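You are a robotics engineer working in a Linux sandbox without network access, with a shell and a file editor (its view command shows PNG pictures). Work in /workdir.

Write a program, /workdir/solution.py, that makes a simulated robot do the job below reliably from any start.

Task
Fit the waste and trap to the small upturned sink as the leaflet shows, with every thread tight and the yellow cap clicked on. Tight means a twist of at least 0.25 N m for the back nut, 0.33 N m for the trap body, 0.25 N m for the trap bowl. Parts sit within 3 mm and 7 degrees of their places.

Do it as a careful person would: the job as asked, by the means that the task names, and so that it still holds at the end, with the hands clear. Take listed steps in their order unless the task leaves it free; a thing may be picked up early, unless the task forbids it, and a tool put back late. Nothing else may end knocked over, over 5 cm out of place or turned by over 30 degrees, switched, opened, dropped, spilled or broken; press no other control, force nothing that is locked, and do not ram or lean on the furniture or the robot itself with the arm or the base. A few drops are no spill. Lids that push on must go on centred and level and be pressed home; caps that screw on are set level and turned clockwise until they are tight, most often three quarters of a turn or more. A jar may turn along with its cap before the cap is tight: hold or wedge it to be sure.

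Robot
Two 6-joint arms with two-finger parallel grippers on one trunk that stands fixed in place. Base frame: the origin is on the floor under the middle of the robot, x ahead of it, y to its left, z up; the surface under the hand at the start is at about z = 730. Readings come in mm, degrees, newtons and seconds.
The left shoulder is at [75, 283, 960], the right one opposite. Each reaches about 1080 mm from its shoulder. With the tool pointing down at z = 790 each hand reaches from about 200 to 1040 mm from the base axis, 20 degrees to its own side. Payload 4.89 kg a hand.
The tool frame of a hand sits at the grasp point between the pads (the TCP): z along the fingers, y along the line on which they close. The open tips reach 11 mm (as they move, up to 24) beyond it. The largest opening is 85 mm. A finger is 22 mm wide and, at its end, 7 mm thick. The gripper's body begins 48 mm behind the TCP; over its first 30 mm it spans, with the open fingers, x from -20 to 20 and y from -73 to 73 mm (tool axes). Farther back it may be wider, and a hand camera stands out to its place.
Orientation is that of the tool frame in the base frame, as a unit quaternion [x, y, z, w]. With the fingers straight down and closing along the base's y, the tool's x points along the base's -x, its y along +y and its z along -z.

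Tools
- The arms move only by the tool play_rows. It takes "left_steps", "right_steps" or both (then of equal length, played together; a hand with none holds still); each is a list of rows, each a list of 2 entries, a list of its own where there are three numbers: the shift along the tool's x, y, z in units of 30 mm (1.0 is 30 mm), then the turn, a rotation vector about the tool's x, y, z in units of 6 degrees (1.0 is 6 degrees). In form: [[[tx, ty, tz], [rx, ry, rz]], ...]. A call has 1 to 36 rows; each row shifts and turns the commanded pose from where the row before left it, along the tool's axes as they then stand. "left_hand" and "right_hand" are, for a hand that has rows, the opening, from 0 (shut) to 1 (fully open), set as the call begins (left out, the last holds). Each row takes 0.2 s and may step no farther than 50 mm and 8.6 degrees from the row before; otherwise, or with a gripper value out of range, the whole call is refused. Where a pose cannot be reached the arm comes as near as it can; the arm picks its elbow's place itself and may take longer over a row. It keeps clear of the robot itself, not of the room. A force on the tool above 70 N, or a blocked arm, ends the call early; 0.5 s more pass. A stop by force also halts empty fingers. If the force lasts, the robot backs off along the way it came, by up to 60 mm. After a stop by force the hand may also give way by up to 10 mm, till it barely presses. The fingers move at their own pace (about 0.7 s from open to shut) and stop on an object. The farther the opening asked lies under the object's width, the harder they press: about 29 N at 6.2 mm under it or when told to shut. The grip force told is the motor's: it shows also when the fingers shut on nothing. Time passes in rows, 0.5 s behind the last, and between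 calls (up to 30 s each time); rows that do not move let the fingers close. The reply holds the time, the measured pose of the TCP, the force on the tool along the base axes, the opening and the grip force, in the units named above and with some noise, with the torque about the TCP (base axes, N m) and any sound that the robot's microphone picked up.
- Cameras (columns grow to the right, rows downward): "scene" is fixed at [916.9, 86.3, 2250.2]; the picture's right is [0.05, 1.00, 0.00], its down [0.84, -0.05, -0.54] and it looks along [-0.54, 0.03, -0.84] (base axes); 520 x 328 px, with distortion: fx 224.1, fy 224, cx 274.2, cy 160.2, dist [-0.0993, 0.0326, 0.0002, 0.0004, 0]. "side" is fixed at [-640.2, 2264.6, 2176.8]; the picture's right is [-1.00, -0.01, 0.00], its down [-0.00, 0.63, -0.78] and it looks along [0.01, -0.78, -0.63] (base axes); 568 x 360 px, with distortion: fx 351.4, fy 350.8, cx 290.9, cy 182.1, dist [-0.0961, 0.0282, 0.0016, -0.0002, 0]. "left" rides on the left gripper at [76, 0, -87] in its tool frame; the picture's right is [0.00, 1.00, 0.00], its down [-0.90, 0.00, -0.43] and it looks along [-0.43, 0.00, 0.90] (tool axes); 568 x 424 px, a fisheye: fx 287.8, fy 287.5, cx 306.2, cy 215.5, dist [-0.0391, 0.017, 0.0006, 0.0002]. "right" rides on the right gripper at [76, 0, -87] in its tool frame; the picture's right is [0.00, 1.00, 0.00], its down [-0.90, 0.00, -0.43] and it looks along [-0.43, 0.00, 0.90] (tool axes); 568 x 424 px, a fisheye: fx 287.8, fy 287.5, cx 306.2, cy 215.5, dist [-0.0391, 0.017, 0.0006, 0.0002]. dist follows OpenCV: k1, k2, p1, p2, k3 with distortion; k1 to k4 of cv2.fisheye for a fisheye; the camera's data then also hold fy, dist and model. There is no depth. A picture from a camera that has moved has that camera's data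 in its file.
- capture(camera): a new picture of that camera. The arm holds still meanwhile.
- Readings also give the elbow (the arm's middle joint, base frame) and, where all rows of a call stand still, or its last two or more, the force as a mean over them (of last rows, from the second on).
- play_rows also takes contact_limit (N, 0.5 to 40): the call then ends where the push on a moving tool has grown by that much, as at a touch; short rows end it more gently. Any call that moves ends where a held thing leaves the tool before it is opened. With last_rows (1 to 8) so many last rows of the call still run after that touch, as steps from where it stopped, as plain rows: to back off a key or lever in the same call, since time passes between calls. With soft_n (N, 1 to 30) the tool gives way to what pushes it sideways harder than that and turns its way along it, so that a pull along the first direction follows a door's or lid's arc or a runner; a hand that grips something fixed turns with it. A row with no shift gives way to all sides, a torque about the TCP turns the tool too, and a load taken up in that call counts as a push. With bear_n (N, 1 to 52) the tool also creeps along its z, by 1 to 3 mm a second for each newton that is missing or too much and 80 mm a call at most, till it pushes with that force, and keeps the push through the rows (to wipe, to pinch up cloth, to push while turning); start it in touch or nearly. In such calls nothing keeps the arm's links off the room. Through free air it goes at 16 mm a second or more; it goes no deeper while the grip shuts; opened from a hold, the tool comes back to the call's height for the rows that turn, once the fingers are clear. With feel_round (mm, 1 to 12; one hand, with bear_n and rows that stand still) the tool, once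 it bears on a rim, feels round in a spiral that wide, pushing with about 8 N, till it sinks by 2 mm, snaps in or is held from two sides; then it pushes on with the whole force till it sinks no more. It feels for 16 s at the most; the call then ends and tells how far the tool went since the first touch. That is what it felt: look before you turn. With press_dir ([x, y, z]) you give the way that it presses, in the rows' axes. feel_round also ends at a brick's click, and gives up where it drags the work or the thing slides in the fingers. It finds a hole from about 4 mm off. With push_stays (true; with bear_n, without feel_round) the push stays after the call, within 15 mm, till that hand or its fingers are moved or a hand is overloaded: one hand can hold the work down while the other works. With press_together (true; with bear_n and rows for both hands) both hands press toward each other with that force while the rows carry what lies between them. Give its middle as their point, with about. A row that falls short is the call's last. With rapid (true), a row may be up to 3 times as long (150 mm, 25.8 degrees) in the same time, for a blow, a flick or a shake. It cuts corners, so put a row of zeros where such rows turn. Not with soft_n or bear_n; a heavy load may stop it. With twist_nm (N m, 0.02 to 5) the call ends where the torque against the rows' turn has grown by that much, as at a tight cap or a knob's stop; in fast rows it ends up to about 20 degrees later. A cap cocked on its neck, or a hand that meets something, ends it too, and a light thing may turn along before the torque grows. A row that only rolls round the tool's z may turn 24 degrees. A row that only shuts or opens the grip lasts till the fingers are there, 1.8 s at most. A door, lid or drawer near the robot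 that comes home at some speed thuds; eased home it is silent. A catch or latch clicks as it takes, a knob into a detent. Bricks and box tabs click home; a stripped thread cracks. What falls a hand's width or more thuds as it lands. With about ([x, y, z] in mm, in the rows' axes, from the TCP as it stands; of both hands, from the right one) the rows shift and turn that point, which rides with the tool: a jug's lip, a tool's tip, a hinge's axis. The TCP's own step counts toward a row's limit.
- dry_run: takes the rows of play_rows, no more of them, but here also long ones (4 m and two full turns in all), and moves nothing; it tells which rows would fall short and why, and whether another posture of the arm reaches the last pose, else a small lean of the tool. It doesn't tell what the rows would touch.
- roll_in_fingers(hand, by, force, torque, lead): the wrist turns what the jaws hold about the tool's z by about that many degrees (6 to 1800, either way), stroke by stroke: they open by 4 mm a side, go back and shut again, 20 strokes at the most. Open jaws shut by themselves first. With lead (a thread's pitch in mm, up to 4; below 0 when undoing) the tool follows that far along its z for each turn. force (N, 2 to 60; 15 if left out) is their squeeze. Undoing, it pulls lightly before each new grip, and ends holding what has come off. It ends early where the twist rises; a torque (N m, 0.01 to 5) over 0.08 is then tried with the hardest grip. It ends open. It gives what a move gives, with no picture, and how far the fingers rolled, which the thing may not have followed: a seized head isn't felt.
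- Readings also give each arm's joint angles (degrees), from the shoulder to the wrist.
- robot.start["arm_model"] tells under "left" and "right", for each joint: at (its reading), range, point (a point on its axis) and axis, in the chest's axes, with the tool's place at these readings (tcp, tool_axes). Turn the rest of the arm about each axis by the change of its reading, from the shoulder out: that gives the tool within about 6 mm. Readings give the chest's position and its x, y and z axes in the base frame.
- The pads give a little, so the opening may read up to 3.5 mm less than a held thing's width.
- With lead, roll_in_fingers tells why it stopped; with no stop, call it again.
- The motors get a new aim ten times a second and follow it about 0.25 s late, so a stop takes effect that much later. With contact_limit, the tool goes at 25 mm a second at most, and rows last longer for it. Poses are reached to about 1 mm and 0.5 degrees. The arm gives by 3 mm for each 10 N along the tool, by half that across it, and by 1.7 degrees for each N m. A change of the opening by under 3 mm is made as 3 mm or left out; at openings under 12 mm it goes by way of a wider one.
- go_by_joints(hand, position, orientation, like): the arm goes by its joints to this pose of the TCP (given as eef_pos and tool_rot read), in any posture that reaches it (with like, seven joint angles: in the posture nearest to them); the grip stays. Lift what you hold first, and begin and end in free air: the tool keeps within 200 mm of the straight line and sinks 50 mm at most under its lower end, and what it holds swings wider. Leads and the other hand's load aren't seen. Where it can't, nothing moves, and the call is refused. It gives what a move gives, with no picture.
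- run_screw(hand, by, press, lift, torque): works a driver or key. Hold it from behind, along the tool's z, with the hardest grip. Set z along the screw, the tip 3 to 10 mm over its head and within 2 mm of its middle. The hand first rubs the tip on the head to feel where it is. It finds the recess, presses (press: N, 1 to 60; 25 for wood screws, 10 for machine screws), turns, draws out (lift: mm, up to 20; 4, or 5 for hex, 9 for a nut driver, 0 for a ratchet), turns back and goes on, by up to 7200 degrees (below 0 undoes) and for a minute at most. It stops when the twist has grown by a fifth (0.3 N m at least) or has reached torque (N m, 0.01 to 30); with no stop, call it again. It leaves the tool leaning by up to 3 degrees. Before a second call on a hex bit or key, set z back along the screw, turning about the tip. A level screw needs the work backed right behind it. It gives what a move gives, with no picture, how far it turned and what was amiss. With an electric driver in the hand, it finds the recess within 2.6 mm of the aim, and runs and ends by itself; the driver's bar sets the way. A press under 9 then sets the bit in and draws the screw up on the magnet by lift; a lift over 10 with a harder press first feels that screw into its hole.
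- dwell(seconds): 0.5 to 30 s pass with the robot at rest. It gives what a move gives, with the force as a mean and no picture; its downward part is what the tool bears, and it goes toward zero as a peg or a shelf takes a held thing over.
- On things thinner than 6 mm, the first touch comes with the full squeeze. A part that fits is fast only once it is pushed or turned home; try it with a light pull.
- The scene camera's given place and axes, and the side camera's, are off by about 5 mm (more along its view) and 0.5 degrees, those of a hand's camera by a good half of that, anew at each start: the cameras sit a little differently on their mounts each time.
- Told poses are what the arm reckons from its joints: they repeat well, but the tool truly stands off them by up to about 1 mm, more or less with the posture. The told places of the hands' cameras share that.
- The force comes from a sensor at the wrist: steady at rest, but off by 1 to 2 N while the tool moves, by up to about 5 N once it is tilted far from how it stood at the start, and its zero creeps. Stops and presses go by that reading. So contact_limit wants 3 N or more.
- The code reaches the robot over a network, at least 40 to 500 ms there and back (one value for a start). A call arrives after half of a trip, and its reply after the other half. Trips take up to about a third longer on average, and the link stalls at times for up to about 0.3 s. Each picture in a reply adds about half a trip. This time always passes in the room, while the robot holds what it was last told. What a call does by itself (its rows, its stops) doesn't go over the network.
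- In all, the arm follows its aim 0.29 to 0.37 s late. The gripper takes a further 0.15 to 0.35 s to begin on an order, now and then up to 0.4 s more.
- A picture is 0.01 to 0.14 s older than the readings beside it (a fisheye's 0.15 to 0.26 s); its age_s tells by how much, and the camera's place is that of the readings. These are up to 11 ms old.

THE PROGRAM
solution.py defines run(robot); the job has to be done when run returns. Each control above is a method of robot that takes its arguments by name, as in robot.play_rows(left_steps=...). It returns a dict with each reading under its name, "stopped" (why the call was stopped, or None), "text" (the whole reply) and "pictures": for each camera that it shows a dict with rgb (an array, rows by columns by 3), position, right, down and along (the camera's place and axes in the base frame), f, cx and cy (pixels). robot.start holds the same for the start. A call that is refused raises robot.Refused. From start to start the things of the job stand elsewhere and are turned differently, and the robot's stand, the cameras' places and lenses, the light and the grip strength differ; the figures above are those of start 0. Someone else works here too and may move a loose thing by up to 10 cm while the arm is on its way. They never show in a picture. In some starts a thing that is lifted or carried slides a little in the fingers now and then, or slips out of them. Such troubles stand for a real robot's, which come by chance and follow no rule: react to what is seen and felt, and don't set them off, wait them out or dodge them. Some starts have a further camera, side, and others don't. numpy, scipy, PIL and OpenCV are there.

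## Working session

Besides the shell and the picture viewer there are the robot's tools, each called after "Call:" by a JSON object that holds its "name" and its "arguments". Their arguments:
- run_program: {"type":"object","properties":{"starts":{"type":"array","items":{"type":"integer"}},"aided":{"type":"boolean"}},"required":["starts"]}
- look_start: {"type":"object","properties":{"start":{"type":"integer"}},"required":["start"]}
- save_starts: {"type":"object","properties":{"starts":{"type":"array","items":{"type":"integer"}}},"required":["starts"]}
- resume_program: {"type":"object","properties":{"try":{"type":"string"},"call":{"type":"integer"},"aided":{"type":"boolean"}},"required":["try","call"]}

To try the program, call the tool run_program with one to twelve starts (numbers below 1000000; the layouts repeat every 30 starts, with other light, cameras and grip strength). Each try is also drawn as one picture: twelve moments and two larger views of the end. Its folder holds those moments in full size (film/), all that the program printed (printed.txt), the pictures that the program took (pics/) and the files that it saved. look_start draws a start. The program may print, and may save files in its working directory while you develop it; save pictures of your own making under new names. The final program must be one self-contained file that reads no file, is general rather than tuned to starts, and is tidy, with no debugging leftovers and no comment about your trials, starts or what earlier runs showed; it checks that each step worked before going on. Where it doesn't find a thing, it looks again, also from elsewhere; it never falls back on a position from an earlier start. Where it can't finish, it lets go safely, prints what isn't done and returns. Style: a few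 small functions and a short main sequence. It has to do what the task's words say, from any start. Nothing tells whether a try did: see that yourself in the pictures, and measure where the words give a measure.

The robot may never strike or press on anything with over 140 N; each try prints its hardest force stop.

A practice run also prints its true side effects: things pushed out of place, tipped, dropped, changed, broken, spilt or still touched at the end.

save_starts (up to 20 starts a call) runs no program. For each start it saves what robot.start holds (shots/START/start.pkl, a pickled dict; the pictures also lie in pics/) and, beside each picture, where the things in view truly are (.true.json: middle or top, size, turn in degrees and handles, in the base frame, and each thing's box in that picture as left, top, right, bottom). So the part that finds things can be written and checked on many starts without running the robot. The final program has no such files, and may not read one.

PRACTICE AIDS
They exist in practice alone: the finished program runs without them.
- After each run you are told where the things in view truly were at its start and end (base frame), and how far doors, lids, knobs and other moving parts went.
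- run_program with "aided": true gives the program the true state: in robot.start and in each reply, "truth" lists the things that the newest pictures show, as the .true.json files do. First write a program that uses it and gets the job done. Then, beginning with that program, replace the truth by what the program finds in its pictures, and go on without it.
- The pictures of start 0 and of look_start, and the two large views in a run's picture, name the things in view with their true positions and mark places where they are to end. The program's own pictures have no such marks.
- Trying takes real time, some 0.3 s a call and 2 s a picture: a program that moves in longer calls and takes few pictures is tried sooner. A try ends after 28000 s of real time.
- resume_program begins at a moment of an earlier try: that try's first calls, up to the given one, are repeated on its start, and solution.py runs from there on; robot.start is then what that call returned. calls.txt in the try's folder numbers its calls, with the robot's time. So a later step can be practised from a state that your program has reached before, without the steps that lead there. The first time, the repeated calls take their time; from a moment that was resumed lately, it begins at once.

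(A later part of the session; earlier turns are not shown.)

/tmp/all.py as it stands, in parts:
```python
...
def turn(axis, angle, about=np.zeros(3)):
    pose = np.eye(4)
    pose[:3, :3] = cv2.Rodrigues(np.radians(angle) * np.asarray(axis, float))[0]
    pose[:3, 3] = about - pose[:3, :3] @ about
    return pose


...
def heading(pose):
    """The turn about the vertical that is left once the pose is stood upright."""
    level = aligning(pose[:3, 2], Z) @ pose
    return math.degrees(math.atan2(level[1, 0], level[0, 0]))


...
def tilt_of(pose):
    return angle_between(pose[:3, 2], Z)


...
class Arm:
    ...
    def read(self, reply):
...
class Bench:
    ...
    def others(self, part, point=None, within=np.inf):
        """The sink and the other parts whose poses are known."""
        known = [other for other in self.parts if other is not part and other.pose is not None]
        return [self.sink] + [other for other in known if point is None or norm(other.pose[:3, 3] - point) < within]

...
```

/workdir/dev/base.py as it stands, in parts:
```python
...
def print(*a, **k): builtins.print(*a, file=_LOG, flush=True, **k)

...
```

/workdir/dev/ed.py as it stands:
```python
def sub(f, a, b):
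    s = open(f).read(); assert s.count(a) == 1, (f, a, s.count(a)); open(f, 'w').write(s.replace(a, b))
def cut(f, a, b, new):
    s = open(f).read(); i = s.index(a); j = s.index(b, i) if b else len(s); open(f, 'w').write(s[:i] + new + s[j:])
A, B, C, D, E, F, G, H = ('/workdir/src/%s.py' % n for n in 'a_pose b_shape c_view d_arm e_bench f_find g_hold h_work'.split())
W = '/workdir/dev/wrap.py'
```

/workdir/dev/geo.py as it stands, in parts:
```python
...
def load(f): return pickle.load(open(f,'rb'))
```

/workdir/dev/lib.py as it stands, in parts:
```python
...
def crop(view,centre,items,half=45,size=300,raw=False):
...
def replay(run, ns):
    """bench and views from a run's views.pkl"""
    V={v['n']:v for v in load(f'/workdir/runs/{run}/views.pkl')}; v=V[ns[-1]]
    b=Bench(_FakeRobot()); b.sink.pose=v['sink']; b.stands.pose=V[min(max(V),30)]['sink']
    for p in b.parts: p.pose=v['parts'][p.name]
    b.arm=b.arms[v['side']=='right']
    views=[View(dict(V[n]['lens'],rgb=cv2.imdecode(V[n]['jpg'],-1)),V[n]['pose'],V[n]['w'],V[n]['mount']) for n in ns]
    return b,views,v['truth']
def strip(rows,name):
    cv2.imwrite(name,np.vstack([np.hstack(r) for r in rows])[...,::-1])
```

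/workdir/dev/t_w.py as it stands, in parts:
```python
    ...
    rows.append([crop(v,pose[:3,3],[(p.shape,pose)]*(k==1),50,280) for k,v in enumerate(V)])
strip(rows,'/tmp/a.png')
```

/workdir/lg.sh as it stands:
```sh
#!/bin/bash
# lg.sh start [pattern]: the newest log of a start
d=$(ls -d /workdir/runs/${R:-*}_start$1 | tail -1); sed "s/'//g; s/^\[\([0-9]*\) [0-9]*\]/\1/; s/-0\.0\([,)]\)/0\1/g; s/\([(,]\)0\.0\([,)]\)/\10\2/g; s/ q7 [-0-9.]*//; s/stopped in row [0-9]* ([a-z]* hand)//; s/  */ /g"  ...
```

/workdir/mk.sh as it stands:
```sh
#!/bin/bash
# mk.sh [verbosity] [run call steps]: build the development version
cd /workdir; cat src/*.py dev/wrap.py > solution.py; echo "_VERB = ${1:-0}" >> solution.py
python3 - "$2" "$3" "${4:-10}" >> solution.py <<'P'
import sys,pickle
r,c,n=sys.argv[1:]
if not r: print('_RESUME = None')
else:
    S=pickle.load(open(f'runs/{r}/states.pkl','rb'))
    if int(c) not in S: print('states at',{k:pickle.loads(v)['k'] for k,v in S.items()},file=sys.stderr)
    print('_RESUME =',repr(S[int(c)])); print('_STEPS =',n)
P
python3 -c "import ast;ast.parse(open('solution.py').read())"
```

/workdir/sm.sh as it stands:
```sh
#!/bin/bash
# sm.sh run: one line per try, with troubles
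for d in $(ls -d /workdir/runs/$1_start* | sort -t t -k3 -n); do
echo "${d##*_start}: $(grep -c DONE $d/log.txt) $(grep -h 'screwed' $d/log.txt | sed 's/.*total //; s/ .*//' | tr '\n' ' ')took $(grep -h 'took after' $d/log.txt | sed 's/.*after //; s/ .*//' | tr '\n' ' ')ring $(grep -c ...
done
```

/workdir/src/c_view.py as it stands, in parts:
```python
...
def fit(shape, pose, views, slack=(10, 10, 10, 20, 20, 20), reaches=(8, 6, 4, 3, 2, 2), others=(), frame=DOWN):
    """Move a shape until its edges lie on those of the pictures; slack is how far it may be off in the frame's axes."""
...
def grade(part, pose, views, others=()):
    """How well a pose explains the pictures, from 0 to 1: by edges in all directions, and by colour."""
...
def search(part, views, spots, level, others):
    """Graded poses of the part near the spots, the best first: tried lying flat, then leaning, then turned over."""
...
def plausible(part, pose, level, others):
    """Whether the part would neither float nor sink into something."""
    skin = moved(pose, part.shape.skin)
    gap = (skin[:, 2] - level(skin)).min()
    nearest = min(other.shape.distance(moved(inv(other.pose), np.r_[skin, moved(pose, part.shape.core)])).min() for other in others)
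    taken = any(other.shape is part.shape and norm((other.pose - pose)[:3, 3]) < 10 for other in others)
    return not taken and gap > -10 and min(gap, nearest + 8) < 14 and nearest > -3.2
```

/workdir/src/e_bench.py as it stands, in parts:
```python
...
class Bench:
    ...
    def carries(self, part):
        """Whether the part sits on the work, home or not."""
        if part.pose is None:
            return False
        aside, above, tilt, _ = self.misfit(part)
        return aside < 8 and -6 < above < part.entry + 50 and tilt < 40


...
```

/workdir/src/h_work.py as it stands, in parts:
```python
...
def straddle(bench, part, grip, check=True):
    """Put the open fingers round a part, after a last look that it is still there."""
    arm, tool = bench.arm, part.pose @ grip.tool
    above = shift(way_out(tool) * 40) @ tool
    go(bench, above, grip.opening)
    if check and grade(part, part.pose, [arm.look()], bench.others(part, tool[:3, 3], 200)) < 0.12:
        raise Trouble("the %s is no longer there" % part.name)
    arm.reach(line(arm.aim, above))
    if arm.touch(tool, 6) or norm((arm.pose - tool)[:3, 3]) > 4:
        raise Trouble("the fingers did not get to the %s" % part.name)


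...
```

```bash
cd /workdir; ./sm.sh 088; grep -h 'screwed' runs/088_start*/log.txt | sed 's/.*screwed //; s/total [0-9]* \[.*\] Tz//' | awk '{printf "%s:%s ", substr($1,1,1), $2} NR%3==0{printf "| "}'
```

```text
135: 13 1099 1096 1090 took 6 6 6 ring 4 630 take_hold yellow cap is no longer there w 34.3|654 take_hold yellow cap is no longer there w 34.3|
137: 12 1094 1097 1086 took 6 6 6 ring 5 587 take_hold fingers missed yellow cap w 10.0|
140: 11 1099 1096 1096 took 6 6 6 ring 6 
142: 11 1094 1098 1095 took 6 6 6 ring 8 
143: 12 1098 1096 1098 took 6 6 6 ring 9 526 bring there is no room to take trap seal w 85.1|
144: 12 1102 1098 1086 took 6 6 6 ring 6 108 take_hold overflow collar is no longer there w 68.9|
145: 11 1096 1096 1102 took 6 6 6 ring 6 
146: 11 1100 1097 1094 took 6 6 6 ring 5 
147: 11 1096 1096 1098 took 6 12 6 ring 5 
148: 11 1092 1094 1090 took 6 12 6 ring 6 
149: 11 1089 1094 1098 took 6 12 6 ring 4 
150: 11 1091 1094 1088 took 6 12 6 ring 6 
T:0.40 T:0.53 T:0.42 | T:0.42 T:0.56 T:0.43 | T:0.42 T:0.52 T:0.46 | T:0.43 T:0.60 T:0.49 | T:0.39 T:0.53 T:0.43 | T:0.49 T:0.77 T:0.46 | T:0.47 T:0.53 T:0.45 | T:0.48 T:0.55 T:0.50 | T:0.41 T:0.53 T:0.43 | T:0.42 T:0.60 T:0.46 | T:0.42 T:0.52 T:0.47 | T:0.43 T:0.49 T:0.42 | 
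```

View /workdir/runs/088_start144/film.png

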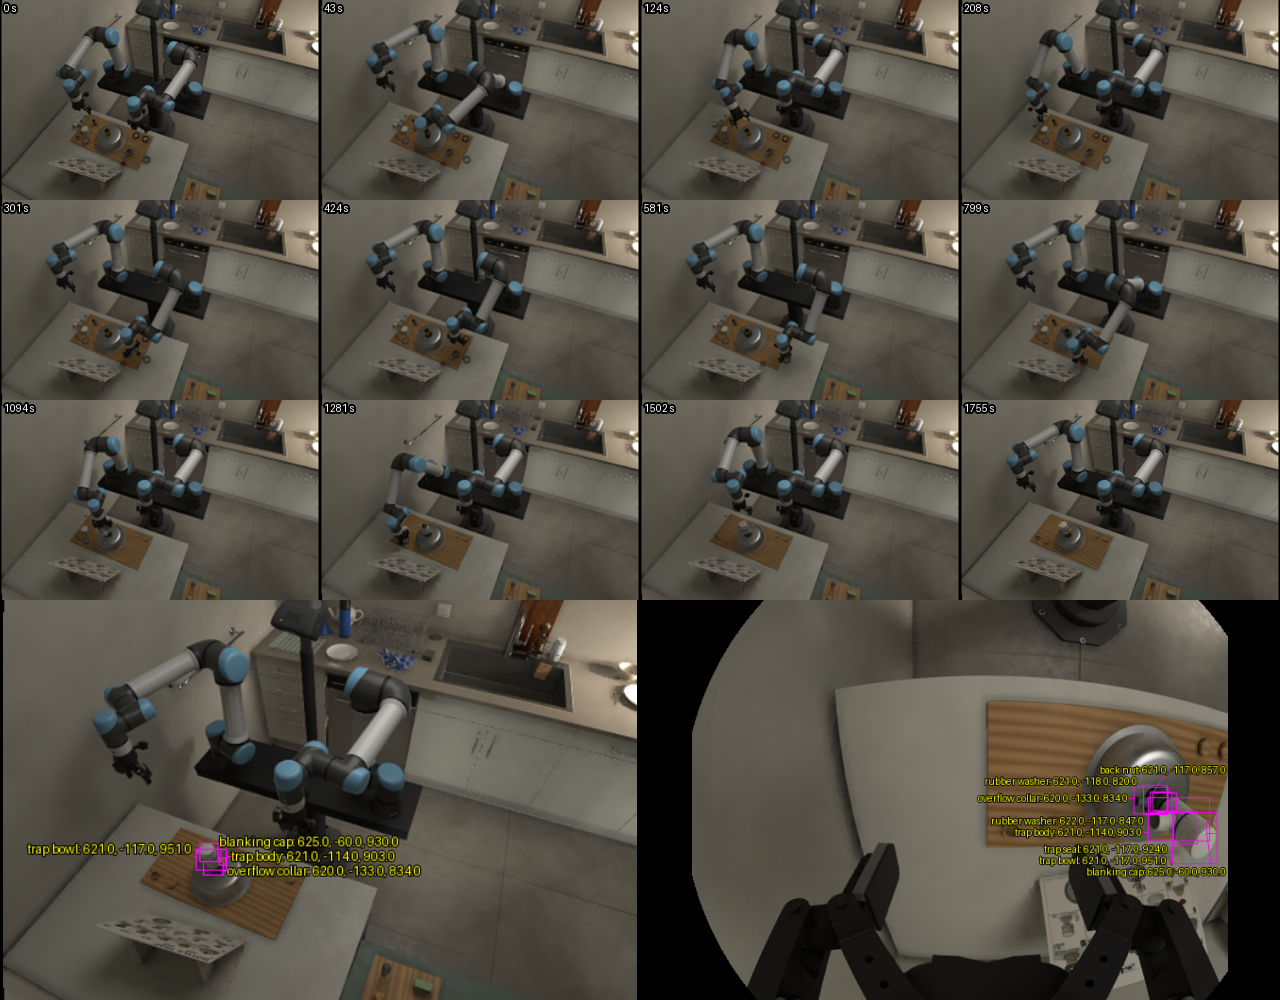

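```bash
cd /workdir; for s in 135 137 140 142 143 144 145 146 147 148 149 150; do R=088 ./lg.sh $s 'examine trap seal|centred|pressed|DONE' 200 | awk '/DONE dip tube/{n++} n==1' | sed 's/.*mis(\([^,]*\),\([^,]*\),\([^,]*\),.*/(\1 \3)/; s/.*centred.*/C/; s/.*pressed.*/P/; s/.*DONE.*/D/; s/.*examine.*/e/' | tr '\n' ' ' | sed 's/^D e e //'; echo; done; R=088 ./lg.sh 135 '.' 120 | awk '$1>=615' | head -22;  R=088 ./lg.sh 137 '.' 120 | awk '$1>=575' | head -7
```

```text
(1.7 0.0) D 
(3.9 21.9) C (1.2 0.0) D 
(2.4 20.0) C (2.1 19.1) P (1.3 0.0) D 
(4.8 19.4) C (2.5 18.9) P (1.9 19.1) C (1.9 19.3) P (1.2 0.0) D 
(7.2 24.7) C e e P 
(6.2 24.6) C (1.7 18.0) P (1.0 0.0) D 
(4.6 21.8) C (2.2 19.5) P (1.2 0.0) D 
(0.8 9.9) P (1.3 0.0) D 
(2.0 19.4) C (1.3 0.0) D 
(1.8 17.9) C (1.5 18.6) P (1.2 0) D 
(1.7 0.0) D 
(5.0 21.0) C (2.1 18.9) P (0.8 0.0) D 
617 in hand v132 w 21.3 slid (-0.7,0,-0.4) (0,0,-0.4) (10.2,-240.2,-116.5) t90
618 letting go (10.5,-240.1,-132.4) t90 w 21.3
626 examine yellow cap v135 0.61 (10.5,-240.1,-129.6) t90 
626 plan seat_goals none
628 plan table_goals open 34 room 7.3 tilt 45 yaw -0 -> (10,-240,-133) tilt 45 yaw -0 room 7.3
630 !! TROUBLE in take_hold the yellow cap is no longer there w 34.3
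638 examine yellow cap v139 0.60 (10.4,-240.2,-129.8) t90 
644 work moved (-0.2,-0.2) err collar -97.7
644 work moved (0,0) err collar -97.9
644 examine trap bowl v142 0.62 (1.0,1.4,69.0) t0 mis(0.9,0,0,0.0)
644 == DONE trap bowl
650 examine yellow cap v145 0.60 (10.4,-240.0,-129.8) t90 
650 plan seat_goals none
652 plan table_goals open 34 room 7.3 tilt 45 yaw 1 -> (10,-240,-133) tilt 45 yaw -0 room 7.3
654 !! TROUBLE in take_hold the yellow cap is no longer there w 34.3
662 examine yellow cap v149 0.03 NONE 
674 examine yellow cap v155 0.51 (102.0,-224.7,-128.9) t83 
680 work moved (0,0.0) err collar -98.4
680 work moved (0,0) err collar -98.7
680 examine trap bowl v158 0.63 (1.1,1.4,69.0) t0 mis(0.9,0,0,0.0)
680 == DONE trap bowl
686 examine yellow cap v161 0.53 (102.3,-224.9,-129.1) t88 
580 examine yellow cap v126 0.63 (66.7,-343.4,-143.0) t0 
582 plan seat_goals open 36 room 8.3 tilt 0 yaw 90 -> (1,62,49) tilt 0 yaw -60 room 2.7
587 !! TROUBLE in take_hold the fingers missed the yellow cap w 10.0
595 examine yellow cap v130 0.04 NONE 
607 examine yellow cap v136 0.63 (10.0,-346.4,-143.0) t0 
613 work moved (0.1,0) err collar -96.2
613 work moved (0,0) err collar -96.3
```

```bash
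cd /workdir; R=088 ./lg.sh 143 'trap seal|centred|pressed|TROUBLE|tail seal|plan.*none' 110 | tail -22; cd dev; python3 - <<'E'
from lib import *
b,views,T=replay('088_start135',[136,146])
b2,_,_=replay('088_start135',[136])
p=b2.cap
print([grade(p,p.pose,[v],b2.others(p,p.pose[:3,3],200)) for v in views])
strip([[crop(v,p.pose[:3,3],[(p.shape,p.pose)],half=60,size=260) for v in views]],'/tmp/a.png')
E
```

```text
252 examine tail seal v67 0.65 (130.1,224.8,-135.1) t0 
271 examine tail seal v71 0.60 (-0.1,0.4,-1.5) t0 mis(0.5,0,0.0,0)
271 == DONE tail seal
278 plan seat_goals none
278 plan table_goals none
298 plan seat_goals none
481 examine trap seal v103 0.57 (100.0,-185.5,-130.5) t0 
497 examine trap seal v107 0.55 (100.3,-195.3,-129.2) t18 
516 examine trap seal v111 0.46 (8.0,-0.5,51.1) t25 mis(7.2,9.1,24.7,0)
519 centred tube (1.8,-1.5,43.0) t0
525 examine trap seal v114 0.49 (8.8,0,51.5) t35 
525 plan seat_goals none
526 plan seat_goals none
526 !! TROUBLE in bring there is no room to take the trap seal w 85.1
534 examine trap seal v117 0.49 (8.7,0.1,51.7) t36 
545 pressed False (1.0,-0.8,43.0) t0
557 examine trap seal v126 0.48 (8.5,-0.1,51.8) t36 mis(7.9,9.8,35.7,0)
560 centred tube (1.1,0.1,45.4) t6
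566 examine trap seal v129 0.51 (0.3,-1.1,52.0) t17 mis(1.6,10.0,17.3,0)
573 pressed False (-1.2,-1.7,42.0) t0
579 examine trap seal v132 0.46 (-2.0,-2.7,42.0) t0 mis(1.2,0,0,0.0)
579 == DONE trap seal
[0.11210735224130217, 0.02123302130937674]
```

View /tmp/a.png

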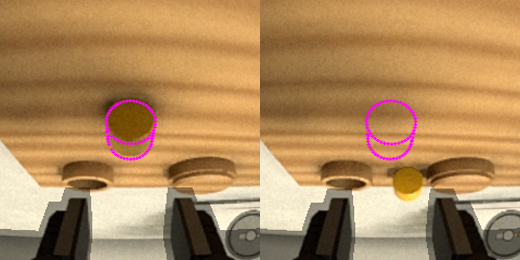

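```bash
cd /workdir/dev; python3 - <<'E'
from ed import *
sub(H,"bench.others(part, tool[:3, 3], 200)) < 0.12:","bench.others(part, tool[:3, 3], 200)) < 0.08:")
sub(E,"return aside < 8 and -6 < above < part.entry + 50 and tilt < 40","return aside < (13 if part is self.trap_seal else 8) and -6 < above < part.entry + 50 and tilt < 45")
E
cd ..; cat src/*.py > /tmp/final.py; python3 - <<'E'
import ast,re,collections
s=open('/tmp/final.py').read(); t=ast.parse(s)
used=collections.Counter(re.findall(r'[A-Za-z_]\w*',re.sub(r'""".*?"""|#.*','',s,flags=re.S*0)))
names=set()
for n in ast.walk(t):
    if isinstance(n,(ast.FunctionDef,ast.ClassDef)): names.add(n.name)
    if isinstance(n,ast.alias): names.add(n.asname or n.name)
    if isinstance(n,ast.Name) and isinstance(n.ctx,ast.Store): names.add(n.id)
    if isinstance(n,ast.Attribute) and isinstance(n.ctx,ast.Store): names.add(n.attr)
print('once:',[n for n in names if used[n]<2])
for f in ast.walk(t):
    if isinstance(f,ast.FunctionDef):
        st={n.id for n in ast.walk(f) if isinstance(n,ast.Name) and isinstance(n.ctx,ast.Store)}|{a.arg for a in f.args.args}
        ld={n.id for n in ast.walk(f) if isinstance(n,ast.Name) and isinstance(n.ctx,ast.Load)}
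        u=st-ld-{'_','self'}
        if u: print(f.name,u)
L=s.splitlines(); print(len(L),max(map(len,L)),sum(len(l)>130 for l in L))
print(sorted(((f.end_lineno-f.lineno+1,f.name) for f in ast.walk(t) if isinstance(f,ast.FunctionDef)),reverse=True)[:6])
print([l for l in L if re.search(r'\b(trial|start \d|debug|truth|open\()',l)])
E
./mk.sh 0
```

```text
once: ['run']
straight_grips {'bench'}
slanted_grips {'bench'}
wall_grips {'bench'}
1506 134 8
[(26, 'examine'), (25, 'kit'), (25, 'insert'), (24, 'take_stock'), (22, 'likely_spots'), (20, 'start_thread')]
[]
```

Call:
{"name": "run_program", "arguments": {"starts": [151,152,153,154,155,156,157,158,159,160,161,162]}}

```text
start 151: the program ran to its end; ended at 1341 s after 615 calls; force stops 0; side effects: none; picture: runs/089_start151/film.png
truly, at the start (base frame, mm): rubber washer middle [520.0, 220.0, 751.0], turned -90.0 degrees; overflow collar middle [631.0, 220.0, 751.0], turned 0.0 degrees; rubber washer middle [520.0, 305.0, 751.0], turned -90.0 degrees; tail seal middle [765.0, 231.0, 745.0], turned 100.0 degrees; dip tube middle [753.0, -237.0, 775.0], turned -111.0 degrees; trap seal middle [720.0, -150.0, 751.0], turned -90.0 degrees; back nut middle [563.0, 396.0, 737.0], turned 13.0 degrees; trap body middle [475.0, -263.0, 766.0], turned -90.0 degrees; trap bowl middle [644.0, -234.0, 764.0], turned 175.0 degrees; blanking cap middle [570.0, -283.0, 749.0], turned 148.0 degrees; small upturned sink middle [620.0, 35.0, 811.0], turned -90.0 degrees; wooden parts board middle [620.0, 35.0, 742.0], turned -90.0 degrees
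truly, at the end (base frame, mm): rubber washer middle [616.0, 32.0, 820.0], turned -19.0 degrees; overflow collar middle [616.0, 16.0, 834.0], turned -90.0 degrees; rubber washer middle [616.0, 33.0, 847.0], turned -65.0 degrees; tail seal middle [617.0, 32.0, 880.0], turned 87.0 degrees; dip tube middle [616.0, 33.0, 925.0], turned -112.0 degrees; trap seal middle [615.0, 33.0, 924.0], turned -113.0 degrees; back nut middle [616.0, 32.0, 857.0], turned -161.0 degrees; trap body middle [616.0, 36.0, 903.0], turned -90.0 degrees; trap bowl middle [616.0, 32.0, 951.0], turned 5.0 degrees; blanking cap middle [617.0, 90.0, 930.0], turned -152.0 degrees

start 152: the program ran to its end; ended at 1410 s after 614 calls; force stops 0; side effects: none; picture: runs/089_start152/film.png
truly, at the start (base frame, mm): rubber washer middle [370.0, 120.0, 751.0], turned -90.0 degrees; overflow collar middle [481.0, 120.0, 751.0], turned 0.0 degrees; rubber washer middle [370.0, 205.0, 751.0], turned -90.0 degrees; tail seal middle [571.0, 120.0, 745.0], turned -2.0 degrees; dip tube middle [352.0, -436.0, 744.0], turned -180.0 degrees; trap seal middle [570.0, -250.0, 751.0], turned -90.0 degrees; back nut middle [489.0, 283.0, 742.0], turned -28.0 degrees; trap body middle [370.0, -290.0, 773.0], turned -90.0 degrees; trap bowl middle [475.0, -250.0, 764.0], turned -90.0 degrees; blanking cap middle [511.0, -402.0, 739.0], turned -90.0 degrees; waste leaflet middle [798.0, -100.0, 863.0], turned -73.0 degrees; small upturned sink middle [470.0, -65.0, 811.0], turned -90.0 degrees; wooden parts board middle [470.0, -65.0, 742.0], turned -90.0 degrees
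truly, at the end (base frame, mm): rubber washer middle [469.0, -64.0, 820.0], turned -94.0 degrees; overflow collar middle [469.0, -80.0, 834.0], turned -93.0 degrees; rubber washer middle [469.0, -64.0, 847.0], turned -68.0 degrees; tail seal middle [469.0, -64.0, 880.0], turned 12.0 degrees; dip tube middle [468.0, -64.0, 925.0], turned -115.0 degrees; trap seal middle [468.0, -64.0, 924.0], turned 134.0 degrees; back nut middle [469.0, -64.0, 857.0], turned 164.0 degrees; trap body middle [469.0, -60.0, 903.0], turned -89.0 degrees; trap bowl middle [469.0, -64.0, 951.0], turned 83.0 degrees; blanking cap middle [468.0, -6.0, 930.0], turned -60.0 degrees

start 153: the program ran to its end; ended at 1462 s after 650 calls; force stops 0; side effects: none; picture: runs/089_start153/film.png
truly, at the start (base frame, mm): rubber washer middle [470.0, 120.0, 751.0], turned -90.0 degrees; overflow collar middle [591.0, 138.0, 751.0], turned -88.0 degrees; rubber washer middle [470.0, 205.0, 751.0], turned -90.0 degrees; tail seal middle [661.0, 114.0, 745.0], turned 43.0 degrees; dip tube middle [752.0, -140.0, 754.0], turned -20.0 degrees; trap seal middle [670.0, -250.0, 751.0], turned -90.0 degrees; back nut middle [633.0, 251.0, 747.0], turned 26.0 degrees; trap body middle [457.0, -271.0, 767.0], turned -180.0 degrees; trap bowl middle [571.0, -371.0, 764.0], turned 11.0 degrees; blanking cap middle [637.0, -384.0, 749.0], turned -8.0 degrees; small upturned sink middle [570.0, -65.0, 811.0], turned -90.0 degrees; wooden parts board middle [570.0, -65.0, 742.0], turned -90.0 degrees
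truly, at the end (base frame, mm): rubber washer middle [569.0, -61.0, 847.0], turned -17.0 degrees; overflow collar middle [570.0, -77.0, 834.0], turned -88.0 degrees; rubber washer middle [569.0, -61.0, 820.0], turned -105.0 degrees; tail seal middle [569.0, -61.0, 880.0], turned 42.0 degrees; dip tube middle [569.0, -61.0, 925.0], turned 6.0 degrees; trap seal middle [570.0, -61.0, 924.0], turned 91.0 degrees; back nut middle [569.0, -61.0, 857.0], turned 151.0 degrees; trap body middle [569.0, -57.0, 903.0], turned -89.0 degrees; trap bowl middle [569.0, -61.0, 951.0], turned -173.0 degrees; blanking cap middle [568.0, -3.0, 930.0], turned -62.0 degrees

start 154: the program ran to its end; ended at 1373 s after 669 calls; force stops 0; side effects: none; picture: runs/089_start154/film.png
truly, at the start (base frame, mm): rubber washer middle [320.0, 220.0, 751.0], turned -90.0 degrees; overflow collar middle [431.0, 220.0, 751.0], turned 0.0 degrees; rubber washer middle [320.0, 305.0, 751.0], turned -90.0 degrees; tail seal middle [528.0, 232.0, 745.0], turned 86.0 degrees; dip tube middle [541.0, -279.0, 775.0], turned -2.0 degrees; trap seal middle [520.0, -150.0, 751.0], turned -90.0 degrees; back nut middle [454.0, 341.0, 747.0], turned 73.0 degrees; trap body middle [400.0, -286.0, 766.0], turned 102.0 degrees; trap bowl middle [262.0, -186.0, 762.0], turned -13.0 degrees; blanking cap middle [467.0, -320.0, 739.0], turned -170.0 degrees; small upturned sink middle [420.0, 35.0, 811.0], turned -90.0 degrees; waste leaflet middle [747.0, 27.0, 863.0], turned -106.0 degrees; wooden parts board middle [420.0, 35.0, 742.0], turned -90.0 degrees
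truly, at the end (base frame, mm): rubber washer middle [421.0, 43.0, 847.0], turned -4.0 degrees; overflow collar middle [421.0, 29.0, 834.0], turned -91.0 degrees; rubber washer middle [420.0, 45.0, 820.0], turned -163.0 degrees; tail seal middle [420.0, 44.0, 880.0], turned 84.0 degrees; dip tube middle [421.0, 45.0, 925.0], turned -3.0 degrees; trap seal middle [421.0, 44.0, 924.0], turned -26.0 degrees; back nut middle [421.0, 44.0, 857.0], turned -165.0 degrees; trap body middle [421.0, 48.0, 903.0], turned -90.0 degrees; trap bowl middle [421.0, 44.0, 951.0], turned 165.0 degrees; blanking cap middle [421.0, 102.0, 930.0], turned 130.0 degrees

start 155: the program ran to its end; ended at 1384 s after 650 calls; force stops 0; side effects: none; picture: runs/089_start155/film.png
truly, at the start (base frame, mm): rubber washer middle [420.0, 170.0, 751.0], turned -90.0 degrees; overflow collar middle [531.0, 170.0, 751.0], turned 0.0 degrees; rubber washer middle [420.0, 255.0, 751.0], turned -90.0 degrees; tail seal middle [652.0, 171.0, 745.0], turned -56.0 degrees; dip tube middle [667.0, -293.0, 775.0], turned 40.0 degrees; trap seal middle [620.0, -200.0, 751.0], turned -90.0 degrees; back nut middle [533.0, 312.0, 745.0], turned -14.0 degrees; trap body middle [437.0, -367.0, 760.0], turned 4.0 degrees; trap bowl middle [626.0, -369.0, 754.0], turned 129.0 degrees; blanking cap middle [534.0, -259.0, 749.0], turned 96.0 degrees; small upturned sink middle [520.0, -15.0, 811.0], turned -90.0 degrees; wooden parts board middle [520.0, -15.0, 742.0], turned -90.0 degrees; waste leaflet middle [815.0, 27.0, 863.0], turned -88.0 degrees
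truly, at the end (base frame, mm): rubber washer middle [524.0, -12.0, 820.0], turned -47.0 degrees; overflow collar middle [523.0, -28.0, 834.0], turned -90.0 degrees; rubber washer middle [524.0, -13.0, 847.0], turned -49.0 degrees; tail seal middle [524.0, -13.0, 880.0], turned -59.0 degrees; dip tube middle [524.0, -13.0, 925.0], turned 38.0 degrees; trap seal middle [524.0, -13.0, 924.0], turned -13.0 degrees; back nut middle [524.0, -13.0, 857.0], turned 20.0 degrees; trap body middle [524.0, -10.0, 903.0], turned -88.0 degrees; trap bowl middle [524.0, -13.0, 951.0], turned -44.0 degrees; blanking cap middle [522.0, 45.0, 930.0], turned 36.0 degrees

start 156: the program ran to its end; ended at 1572 s after 653 calls; force stops 0; side effects: none; picture: runs/089_start156/film.png
truly, at the start (base frame, mm): rubber washer middle [470.0, 220.0, 751.0], turned -90.0 degrees; overflow collar middle [581.0, 220.0, 751.0], turned 0.0 degrees; rubber washer middle [470.0, 305.0, 751.0], turned -90.0 degrees; tail seal middle [702.0, 259.0, 745.0], turned 7.0 degrees; dip tube middle [594.0, -280.0, 775.0], turned 3.0 degrees; trap seal middle [670.0, -150.0, 751.0], turned -90.0 degrees; back nut middle [662.0, 350.0, 747.0], turned 166.0 degrees; trap body middle [460.0, -188.0, 767.0], turned -157.0 degrees; trap bowl middle [556.0, -170.0, 764.0], turned 0.0 degrees; blanking cap middle [643.0, -308.0, 739.0], turned -36.0 degrees; small upturned sink middle [570.0, 35.0, 811.0], turned -90.0 degrees; wooden parts board middle [570.0, 35.0, 742.0], turned -90.0 degrees; waste leaflet middle [856.0, -24.0, 863.0], turned -91.0 degrees
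truly, at the end (base frame, mm): rubber washer middle [561.0, 38.0, 820.0], turned -122.0 degrees; overflow collar middle [562.0, 22.0, 834.0], turned -90.0 degrees; rubber washer middle [562.0, 37.0, 847.0], turned -41.0 degrees; tail seal middle [562.0, 37.0, 880.0], turned -2.0 degrees; dip tube middle [562.0, 38.0, 925.0], turned 1.0 degrees; trap seal middle [562.0, 37.0, 924.0], turned -48.0 degrees; back nut middle [562.0, 38.0, 857.0], turned -71.0 degrees; trap body middle [562.0, 41.0, 903.0], turned -89.0 degrees; trap bowl middle [562.0, 38.0, 951.0], turned 175.0 degrees; blanking cap middle [561.0, 96.0, 930.0], turned -1.0 degrees

start 157: the program ran to its end; ended at 1557 s after 768 calls; force stops 0; side effects: none; picture: runs/089_start157/film.png
truly, at the start (base frame, mm): rubber washer middle [370.0, 220.0, 751.0], turned -90.0 degrees; overflow collar middle [484.0, 220.0, 751.0], turned -159.0 degrees; rubber washer middle [370.0, 305.0, 751.0], turned -90.0 degrees; tail seal middle [616.0, 256.0, 745.0], turned -115.0 degrees; dip tube middle [656.0, -245.0, 744.0], turned -97.0 degrees; trap seal middle [570.0, -150.0, 751.0], turned -90.0 degrees; back nut middle [515.0, 341.0, 747.0], turned -13.0 degrees; trap body middle [347.0, -183.0, 767.0], turned 61.0 degrees; trap bowl middle [475.0, -150.0, 764.0], turned -90.0 degrees; blanking cap middle [448.0, -323.0, 739.0], turned 90.0 degrees; waste leaflet middle [778.0, 6.0, 863.0], turned -89.0 degrees; small upturned sink middle [470.0, 35.0, 811.0], turned -90.0 degrees; wooden parts board middle [470.0, 35.0, 742.0], turned -90.0 degrees
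truly, at the end (base frame, mm): rubber washer middle [468.0, 36.0, 820.0], turned -90.0 degrees; overflow collar middle [468.0, 20.0, 834.0], turned -89.0 degrees; rubber washer middle [468.0, 35.0, 847.0], turned -170.0 degrees; tail seal middle [468.0, 35.0, 880.0], turned -117.0 degrees; dip tube middle [468.0, 36.0, 925.0], turned -135.0 degrees; trap seal middle [468.0, 36.0, 924.0], turned -46.0 degrees; back nut middle [468.0, 35.0, 857.0], turned 113.0 degrees; trap body middle [468.0, 39.0, 903.0], turned -88.0 degrees; trap bowl middle [468.0, 35.0, 951.0], turned 102.0 degrees; blanking cap middle [465.0, 93.0, 930.0], turned 0.0 degrees

start 158: the program ran to its end; ended at 1468 s after 676 calls; force stops 0; side effects: none; picture: runs/089_start158/film.png
truly, at the start (base frame, mm): rubber washer middle [520.0, 220.0, 751.0], turned -90.0 degrees; overflow collar middle [625.0, 265.0, 751.0], turned 164.0 degrees; rubber washer middle [520.0, 305.0, 751.0], turned -90.0 degrees; tail seal middle [739.0, 224.0, 745.0], turned -113.0 degrees; dip tube middle [710.0, -275.0, 775.0], turned -23.0 degrees; trap seal middle [720.0, -150.0, 751.0], turned -90.0 degrees; back nut middle [639.0, 358.0, 746.0], turned -176.0 degrees; trap body middle [455.0, -257.0, 763.0], turned 69.0 degrees; trap bowl middle [650.0, -284.0, 764.0], turned 2.0 degrees; blanking cap middle [655.0, -205.0, 749.0], turned -103.0 degrees; small upturned sink middle [620.0, 35.0, 811.0], turned -90.0 degrees
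truly, at the end (base frame, mm): rubber washer middle [621.0, 34.0, 847.0], turned -96.0 degrees; overflow collar middle [618.0, 20.0, 834.0], turned -104.0 degrees; rubber washer middle [622.0, 35.0, 820.0], turned -115.0 degrees; tail seal middle [622.0, 34.0, 880.0], turned -117.0 degrees; dip tube middle [622.0, 34.0, 925.0], turned -24.0 degrees; trap seal middle [621.0, 34.0, 924.0], turned 156.0 degrees; back nut middle [621.0, 35.0, 857.0], turned 22.0 degrees; trap body middle [622.0, 38.0, 903.0], turned -98.0 degrees; trap bowl middle [621.0, 35.0, 951.0], turned -169.0 degrees; blanking cap middle [629.0, 92.0, 930.0], turned -45.0 degrees

start 159: the program ran to its end; ended at 1534 s after 703 calls; force stops 0; side effects: none; picture: runs/089_start159/film.png
truly, at the start (base frame, mm): rubber washer middle [370.0, 120.0, 751.0], turned -90.0 degrees; overflow collar middle [522.0, 154.0, 751.0], turned 114.0 degrees; rubber washer middle [370.0, 205.0, 751.0], turned -90.0 degrees; tail seal middle [625.0, 136.0, 743.0], turned 104.0 degrees; dip tube middle [658.0, -113.0, 744.0], turned -90.0 degrees; trap seal middle [570.0, -250.0, 751.0], turned -90.0 degrees; back nut middle [508.0, 245.0, 747.0], turned -91.0 degrees; trap body middle [399.0, -264.0, 767.0], turned -38.0 degrees; trap bowl middle [597.0, -408.0, 759.0], turned 137.0 degrees; blanking cap middle [522.0, -409.0, 739.0], turned -78.0 degrees; waste leaflet middle [794.0, -24.0, 863.0], turned -88.0 degrees; small upturned sink middle [470.0, -65.0, 811.0], turned -90.0 degrees
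truly, at the end (base frame, mm): rubber washer middle [471.0, -62.0, 820.0], turned -48.0 degrees; overflow collar middle [472.0, -77.0, 834.0], turned -92.0 degrees; rubber washer middle [471.0, -62.0, 847.0], turned -156.0 degrees; tail seal middle [472.0, -62.0, 880.0], turned 116.0 degrees; dip tube middle [472.0, -62.0, 925.0], turned -81.0 degrees; trap seal middle [471.0, -61.0, 924.0], turned 110.0 degrees; back nut middle [472.0, -61.0, 857.0], turned 16.0 degrees; trap body middle [472.0, -58.0, 903.0], turned -90.0 degrees; trap bowl middle [472.0, -61.0, 951.0], turned -139.0 degrees; blanking cap middle [471.0, -3.0, 930.0], turned 132.0 degrees

start 160: the program ran to its end; ended at 3602 s after 1387 calls; force stops 1, the hardest at 70 N; side effects: waste blank on the floor; picture: runs/089_start160/film.png
truly, at the start (base frame, mm): rubber washer middle [520.0, 220.0, 751.0], turned -90.0 degrees; overflow collar middle [659.0, 242.0, 751.0], turned 32.0 degrees; rubber washer middle [520.0, 305.0, 751.0], turned -90.0 degrees; tail seal middle [747.0, 215.0, 745.0], turned 154.0 degrees; dip tube middle [805.0, -359.0, 744.0], turned -106.0 degrees; trap seal middle [720.0, -150.0, 751.0], turned -90.0 degrees; back nut middle [609.0, 359.0, 746.0], turned -166.0 degrees; trap body middle [505.0, -254.0, 767.0], turned 144.0 degrees; trap bowl middle [642.0, -310.0, 759.0], turned -102.0 degrees; blanking cap middle [599.0, -166.0, 749.0], turned -77.0 degrees; small upturned sink middle [620.0, 35.0, 811.0], turned -90.0 degrees; wooden parts board middle [620.0, 35.0, 742.0], turned -90.0 degrees
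truly, at the end (base frame, mm): rubber washer middle [616.0, 34.0, 820.0], turned -74.0 degrees; overflow collar middle [616.0, 17.0, 834.0], turned -90.0 degrees; rubber washer middle [616.0, 33.0, 847.0], turned -123.0 degrees; tail seal middle [615.0, 33.0, 880.0], turned 150.0 degrees; dip tube middle [615.0, 34.0, 925.0], turned -160.0 degrees; trap seal middle [615.0, 34.0, 924.0], turned -75.0 degrees; back nut middle [616.0, 34.0, 857.0], turned 52.0 degrees; trap body middle [615.0, 30.0, 903.0], turned 83.0 degrees; trap bowl middle [616.0, 34.0, 951.0], turned 175.0 degrees
The trap body is tight, but not quite in its place.
Not fitted: yellow cap (the yellow cap was not found).

start 161: the program ran to its end; ended at 1498 s after 623 calls; force stops 0; side effects: none; picture: runs/089_start161/film.png
truly, at the start (base frame, mm): rubber washer middle [320.0, 70.0, 751.0], turned -90.0 degrees; overflow collar middle [431.0, 70.0, 751.0], turned 0.0 degrees; rubber washer middle [320.0, 155.0, 751.0], turned -90.0 degrees; tail seal middle [567.0, 50.0, 745.0], turned 116.0 degrees; dip tube middle [552.0, -394.0, 775.0], turned 59.0 degrees; trap seal middle [520.0, -300.0, 751.0], turned -90.0 degrees; back nut middle [447.0, 163.0, 747.0], turned 38.0 degrees; trap body middle [320.0, -339.0, 773.0], turned -90.0 degrees; trap bowl middle [428.0, -466.0, 754.0], turned 8.0 degrees; blanking cap middle [393.0, -368.0, 749.0], turned -65.0 degrees; small upturned sink middle [420.0, -115.0, 811.0], turned -90.0 degrees; wooden parts board middle [420.0, -115.0, 742.0], turned -90.0 degrees; waste leaflet middle [714.0, -138.0, 863.0], turned -87.0 degrees
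truly, at the end (base frame, mm): rubber washer middle [422.0, -111.0, 820.0], turned -78.0 degrees; overflow collar middle [421.0, -126.0, 834.0], turned -93.0 degrees; rubber washer middle [422.0, -110.0, 847.0], turned -97.0 degrees; tail seal middle [423.0, -111.0, 880.0], turned 111.0 degrees; dip tube middle [423.0, -111.0, 925.0], turned 59.0 degrees; trap seal middle [421.0, -111.0, 924.0], turned 111.0 degrees; back nut middle [422.0, -111.0, 857.0], turned 147.0 degrees; trap body middle [422.0, -107.0, 903.0], turned -89.0 degrees; trap bowl middle [422.0, -111.0, 951.0], turned -178.0 degrees; blanking cap middle [422.0, -53.0, 930.0], turned -1.0 degrees

start 162: the program ran to its end; ended at 1364 s after 671 calls; force stops 0; side effects: none; picture: runs/089_start162/film.png
truly, at the start (base frame, mm): rubber washer middle [470.0, 170.0, 751.0], turned -90.0 degrees; overflow collar middle [581.0, 170.0, 751.0], turned 0.0 degrees; rubber washer middle [470.0, 255.0, 751.0], turned -90.0 degrees; tail seal middle [713.0, 164.0, 745.0], turned -65.0 degrees; dip tube middle [493.0, -396.0, 744.0], turned -179.0 degrees; trap seal middle [670.0, -200.0, 751.0], turned -90.0 degrees; back nut middle [621.0, 269.0, 747.0], turned 77.0 degrees; trap body middle [725.0, -375.0, 757.0], turned 172.0 degrees; trap bowl middle [587.0, -306.0, 764.0], turned 99.0 degrees; blanking cap middle [745.0, -103.0, 739.0], turned -138.0 degrees; small upturned sink middle [570.0, -15.0, 811.0], turned -90.0 degrees; wooden parts board middle [570.0, -15.0, 742.0], turned -90.0 degrees
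truly, at the end (base frame, mm): rubber washer middle [568.0, -17.0, 820.0], turned -64.0 degrees; overflow collar middle [568.0, -32.0, 834.0], turned -93.0 degrees; rubber washer middle [569.0, -17.0, 847.0], turned 169.0 degrees; tail seal middle [568.0, -18.0, 880.0], turned -63.0 degrees; dip tube middle [568.0, -17.0, 925.0], turned 134.0 degrees; trap seal middle [568.0, -18.0, 924.0], turned -133.0 degrees; back nut middle [568.0, -17.0, 857.0], turned -163.0 degrees; trap body middle [568.0, -14.0, 903.0], turned -90.0 degrees; trap bowl middle [568.0, -17.0, 951.0], turned -90.0 degrees; blanking cap middle [568.0, 41.0, 930.0], turned 148.0 degrees
```

```bash
cd /workdir; ./sm.sh 089
```

```text
151: 11 1086 1098 1090 took 6 6 6 ring 6 
152: 11 1100 1094 1088 took 6 6 6 ring 5 
153: 11 1088 1094 1096 took 6 6 6 ring 5 
154: 11 1091 1096 1113 took 6 6 6 ring 5 
155: 11 1095 1096 1100 took 6 12 6 ring 6 
156: 11 1095 1097 1106 took 6 6 6 ring 7 
157: 11 1096 1096 1091 took 6 12 6 ring 5 
158: 12 1104 1096 1086 took 6 6 6 ring 7 110 take_hold overflow collar is no longer there w 69.1|
159: 11 1094 1096 1092 took 6 6 6 ring 7 
160: 10 1092 1113 1102 took 6 6 6 ring 7 399 screw stopped in row 1 (right hand): force on tool passe|991 locate yellow cap was not found w 85.2|1046 locate yellow cap was not found w 85.2|
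161: 11 1098 1097 1095 took 6 6 6 ring 6 
162: 11 1102 1098 1098 took 6 6 6 ring 4 
```

```bash
cd /workdir; R=089 ./lg.sh 160 '.' 150 | awk '$1>=345 && $1<=520' | grep -v 'survey' | head -30; echo; R=089 ./lg.sh 160 'yellow|plan|TROUBLE' 130 | awk '$1>=880 && $1<=995' | grep -v survey | head -22
```

```text
399 {bear_n: np.int64(30)} 1 (-0.2,0.3,21.2) F (-0.9,0.2,0) Tz 0.06 w 55.5 : the force 
399 !! TROUBLE in screw : the force on the tool passed its limit at 70 N (the readings are from after the stop); the commanded pose is now the measure
407 work moved (-0.9,0.2) err collar -93.3
407 work moved (-0.4,0.3) err collar -93.1
407 examine trap body v91 0.40 (-1.9,0.7,21.0) t0 y-91 mis(0,0,0,-0.8)
413 work moved (0.2,0.3) err collar -92.9
413 work moved (-0.1,0.1) err collar -92.8
413 examine trap body v94 0.39 (-1.9,1.1,21.0) t0 y-91 mis(0,0,0,-0.7)
424 screwed True total 1113 [0.18, 0.25, 0.43, 0.44, 0.19, 0.36, 0.54] Tz 0.54 (-2.2,2.0,21.0) t0 y-100
430 work moved (-1.8,-1.0) err collar -93.3
430 work moved (0.6,0.4) err collar -93.4
430 examine trap body v97 0.39 (-3.1,0.5,21.0) t0 y-98 mis(0,0,0,-7.7)
430 == DONE trap body
436 examine dip tube v100 0.54 (184.8,-395.1,-136.8) t90 
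436 plan seat_goals none
436 plan table_goals none
438 plan table_goals open 40 room 7.4 tilt 0 yaw -16 -> (130,-380,-138) tilt 0 yaw -90 room 7.4
444 picked w 27.5 (184.7,-395.3,-111.8) t90
447 in hand v102 w 27.5 slid (-0.1,0,0.3) (0,0,-1.0) (130.7,-380.6,-122.5) t90
448 letting go (129.4,-380.1,-136.8) t90 w 27.2
456 examine dip tube v105 0.53 (130.2,-380.1,-136.3) t90 
456 plan seat_goals none
458 plan table_goals open 40 room 7.4 tilt 45 yaw 88 -> (130,-380,-117) tilt 45 yaw -0 room 7.4
464 picked w 28.0 (129.8,-380.1,-112.1) t90
467 in hand v107 w 28.0 slid (1.5,0,-1.0) (0,0.0,-0.6) (130.1,-379.4,-102.6) t0
468 letting go (130.3,-380.4,-116.0) t0 w 28.0
476 examine dip tube v110 0.57 (131.9,-380.4,-117.0) t0 
478 plan seat_goals open 42 room 8.4 tilt 0 yaw 0 -> (-3,1,43) tilt 0 yaw -0 room 8.4
484 picked w 28.0 (131.9,-380.9,-92.3) t0
487 in hand v112 w 28.0 slid (-0.2,0,-0.2) (0,-0.1,0) (-2.8,0.2,56.6) t0

881 plan table_goals open 34 room 7.3 tilt 36 yaw 31 -> (50,200,-133) tilt 55 yaw 60 room 7.3
899 examine yellow cap v223 0.60 (48.9,199.1,-133.0) t0 
901 plan seat_goals open 36 room 8.3 tilt 0 yaw -0 -> (5,55,49) tilt 0 yaw 65 room 2.7
921 examine yellow cap v228 0.64 (6.0,56.4,45.9) t11 mis(2.1,-2.1,10.8,0)
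932 examine yellow cap v231 0.02 NONE 
938 examine yellow cap v234 0.02 NONE 
965 examine yellow cap v246 0.10 NONE 
991 examine yellow cap v258 0.02 NONE 
991 !! TROUBLE in locate the yellow cap was not found w 85.2
```

```bash
cd /workdir; R=089 ./lg.sh 158 'collar|screwed|trap body' 130 | grep -v survey | awk '!(/work moved/ && $1==p) {print} {p=$1}' | sed 's/work moved//; s/err//' | head -32
```

```text
106 examine overflow collar v44 0.60 (20.3,226.0,-131.0) t0 y164 
110 !! TROUBLE in take_hold the overflow collar is no longer there w 69.1
118 examine overflow collar v48 0.14 NONE 
130 examine overflow collar v54 0.62 (6.1,163.3,-131.0) t0 y165 
142 examine overflow collar v60 0.59 (6.2,163.4,-131.0) t0 y165 
167  (-0.2,0)  collar -89.5
167 examine overflow collar v65 0.57 (0.4,0.7,-48.6) t0 y-90 mis(0.9,0,0.0,0.1)
167 == DONE overflow collar
197  (0.1,0)  collar -89.7
234  (0.2,1.0)  collar -101.7
286 screwed True total 1104 [0.12, 0.15, 0.22, 0.31, 0.33, 0.37, 0.44] Tz 0.44 (0.2,0.3,-25.3) t0
292  (0.1,0)  collar -102.6
317  (0,0.1)  collar -102.4
324 examine trap body v94 0.64 (-165.0,-289.4,-116.4) t77 y90 
344 examine trap body v99 0.58 (-108.4,-281.2,-109.0) t0 y88 
384  (0.4,-0.8)  collar -100.6
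384 examine trap body v104 0.60 (1.3,0,28.3) t1 y-127 mis(0,7.3,0.9,-30.3)
445 screwed True total 1096 [0.08, 0.07, 0.09, 0.29, 0.44, 0.46, 0.68] Tz 0.68 (0.7,2.0,21.0) t0 y-97
451  (0.9,1.8)  collar -100.3
451 examine trap body v107 0.55 (2.0,1.9,21.0) t0 y-97 mis(0,0.0,0,0)
451 == DONE trap body
478  (-0.1,-0.2)  collar -98.2
519  (0,0)  collar -97.7
528  (-1.4,0.1)  collar -97.7
537  (-0.1,0.2)  collar -97.7
550  (0,0.1)  collar -97.6
556  (0.1,-0.2)  collar -97.5
593  (0.4,0)  collar -97.0
640 screwed True total 1086 [0.06, 0.07, 0.08, 0.22, 0.29, 0.43, 0.47] Tz 0.47 (1.3,0.3,69.0) t0
646  (1.0,-0.6)  collar -97.3
675  (-0.1,-0.4)  collar -96.9
```

```bash
cd /workdir; R=089 ./lg.sh 160 'trap body|plan|picked|hand|letting|took' 130 | awk '$1>=255 && $1<=345' | head -20; sed -n '396,400p' runs/089_start160/calls.txt | cut -c1-200; sed -n '214,228p' runs/089_start158/calls.txt | cut -c1-160
```

```text
261 plan seat_goals open 54 room 8.5 tilt 0 yaw -0 -> (0,1,2) tilt 0 yaw 0 room 4.0
267 picked w 19.2 (127.3,179.6,-112.2) t0
269 in hand v72 w 19.2 slid (0,0.0,0) (0,0.0,0) (1.2,0.7,20.4) t0
270 letting go (0.2,0.8,3.1) t1 w 19.2
285 examine trap body v78 0.52 (-117.0,-287.8,-112.2) t90 y161 
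285 plan seat_goals none
287 plan table_goals open 58 room 7.5 tilt 45 yaw 53 -> (-110,-280,-109) tilt 45 yaw 60 room 7.5
293 picked w 47.2 (-117.2,-288.2,-86.9) t90 y161
296 in hand v80 w 47.2 slid (0.2,0,0) (0,0,0.1) (-110.9,-279.7,-94.1) t0 y168
297 letting go (-110.0,-280.3,-104.3) t0 y168 w 47.2
305 examine trap body v83 0.40 (-95.0,-246.4,-109.0) t0 y1 
307 plan seat_goals open 70 room 8.4 tilt 0 yaw 1 -> (-0,1,28) tilt 0 yaw -74 room 8.4
313 picked w 56.0 (-95.0,-246.2,-84.1) t0 y1
316 in hand v85 w 56.0 slid (0,0,0.1) (0,0,0.1) (-0.4,0.6,51.2) t0 y-75
327 thread took after 6 calls
328 letting go (1.7,0.9,27.6) t0 y-119 w 56.0
336 examine trap body v88 0.42 (-0.7,0.2,29.3) t2 y-119 mis(0,8.3,1.8,-28.1)
396 941.4 s play_rows
397 942.5 s play_rows
398 943.6 s play_rows
399 945.3 s play_rows
400 946.8 s play_rows
214 521.1 s play_rows
215 522.5 s play_rows
216 523.7 s play_rows
217 524.8 s play_rows
218 525.9 s play_rows
219 527.5 s play_rows
220 528.9 s play_rows
221 530.5 s play_rows
222 531.6 s play_rows
223 532.7 s play_rows
224 533.6 s play_rows
225 534.7 s play_rows
226 535.9 s play_rows
227 537.1 s play_rows
228 538.5 s play_rows
```

```bash
cd /workdir/dev; python3 - <<'E'
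from lib import *
V={v['n']:v for v in load('/workdir/runs/089_start160/views.pkl')}
rows=[]
for ns,nx in (([81,82,83],84),([86,87,88],None)):
    b,views,T=replay('089_start160',ns)
    p=b.body
    pose=V[nx]['parts'][p.name] if nx else p.pose
    o=b.others(p,pose[:3,3],200)
    for ch in (np.eye(4),turn(Z,180),turn(Z,170),turn(Z,190)):
        q=fit(p.shape,pose@ch,views,others=o); print('%.2f'%grade(p,q,views,o),q[:3,3]-b.origin,'%.0f %.0f'%(heading(q),tilt_of(q)),plausible(p,q,b.level,o),end=' | ')
    print()
    rows.append([crop(v,pose[:3,3],[(p.shape,pose)],half=85,size=300) for v in views])
strip(rows,'/tmp/a.png')
E
```

```text
0.38 [ -95.11 -246.32 -109.48] 2 0 True | 0.39 [ -94.83 -246.11 -109.6 ] 179 0 True | 0.53 [ -94.37 -246.68 -107.95] 173 1 True | 0.33 [ -95.08 -246.52 -108.99] -169 1 True | 
0.38 [ 0.37  0.59 27.59] -119 1 True | 0.38 [ 0.24  0.37 27.83] 60 1 True | 0.49 [-0.24  0.14 28.02] 53 1 True | 0.33 [ 0.3   0.49 27.75] 70 1 True | 
```

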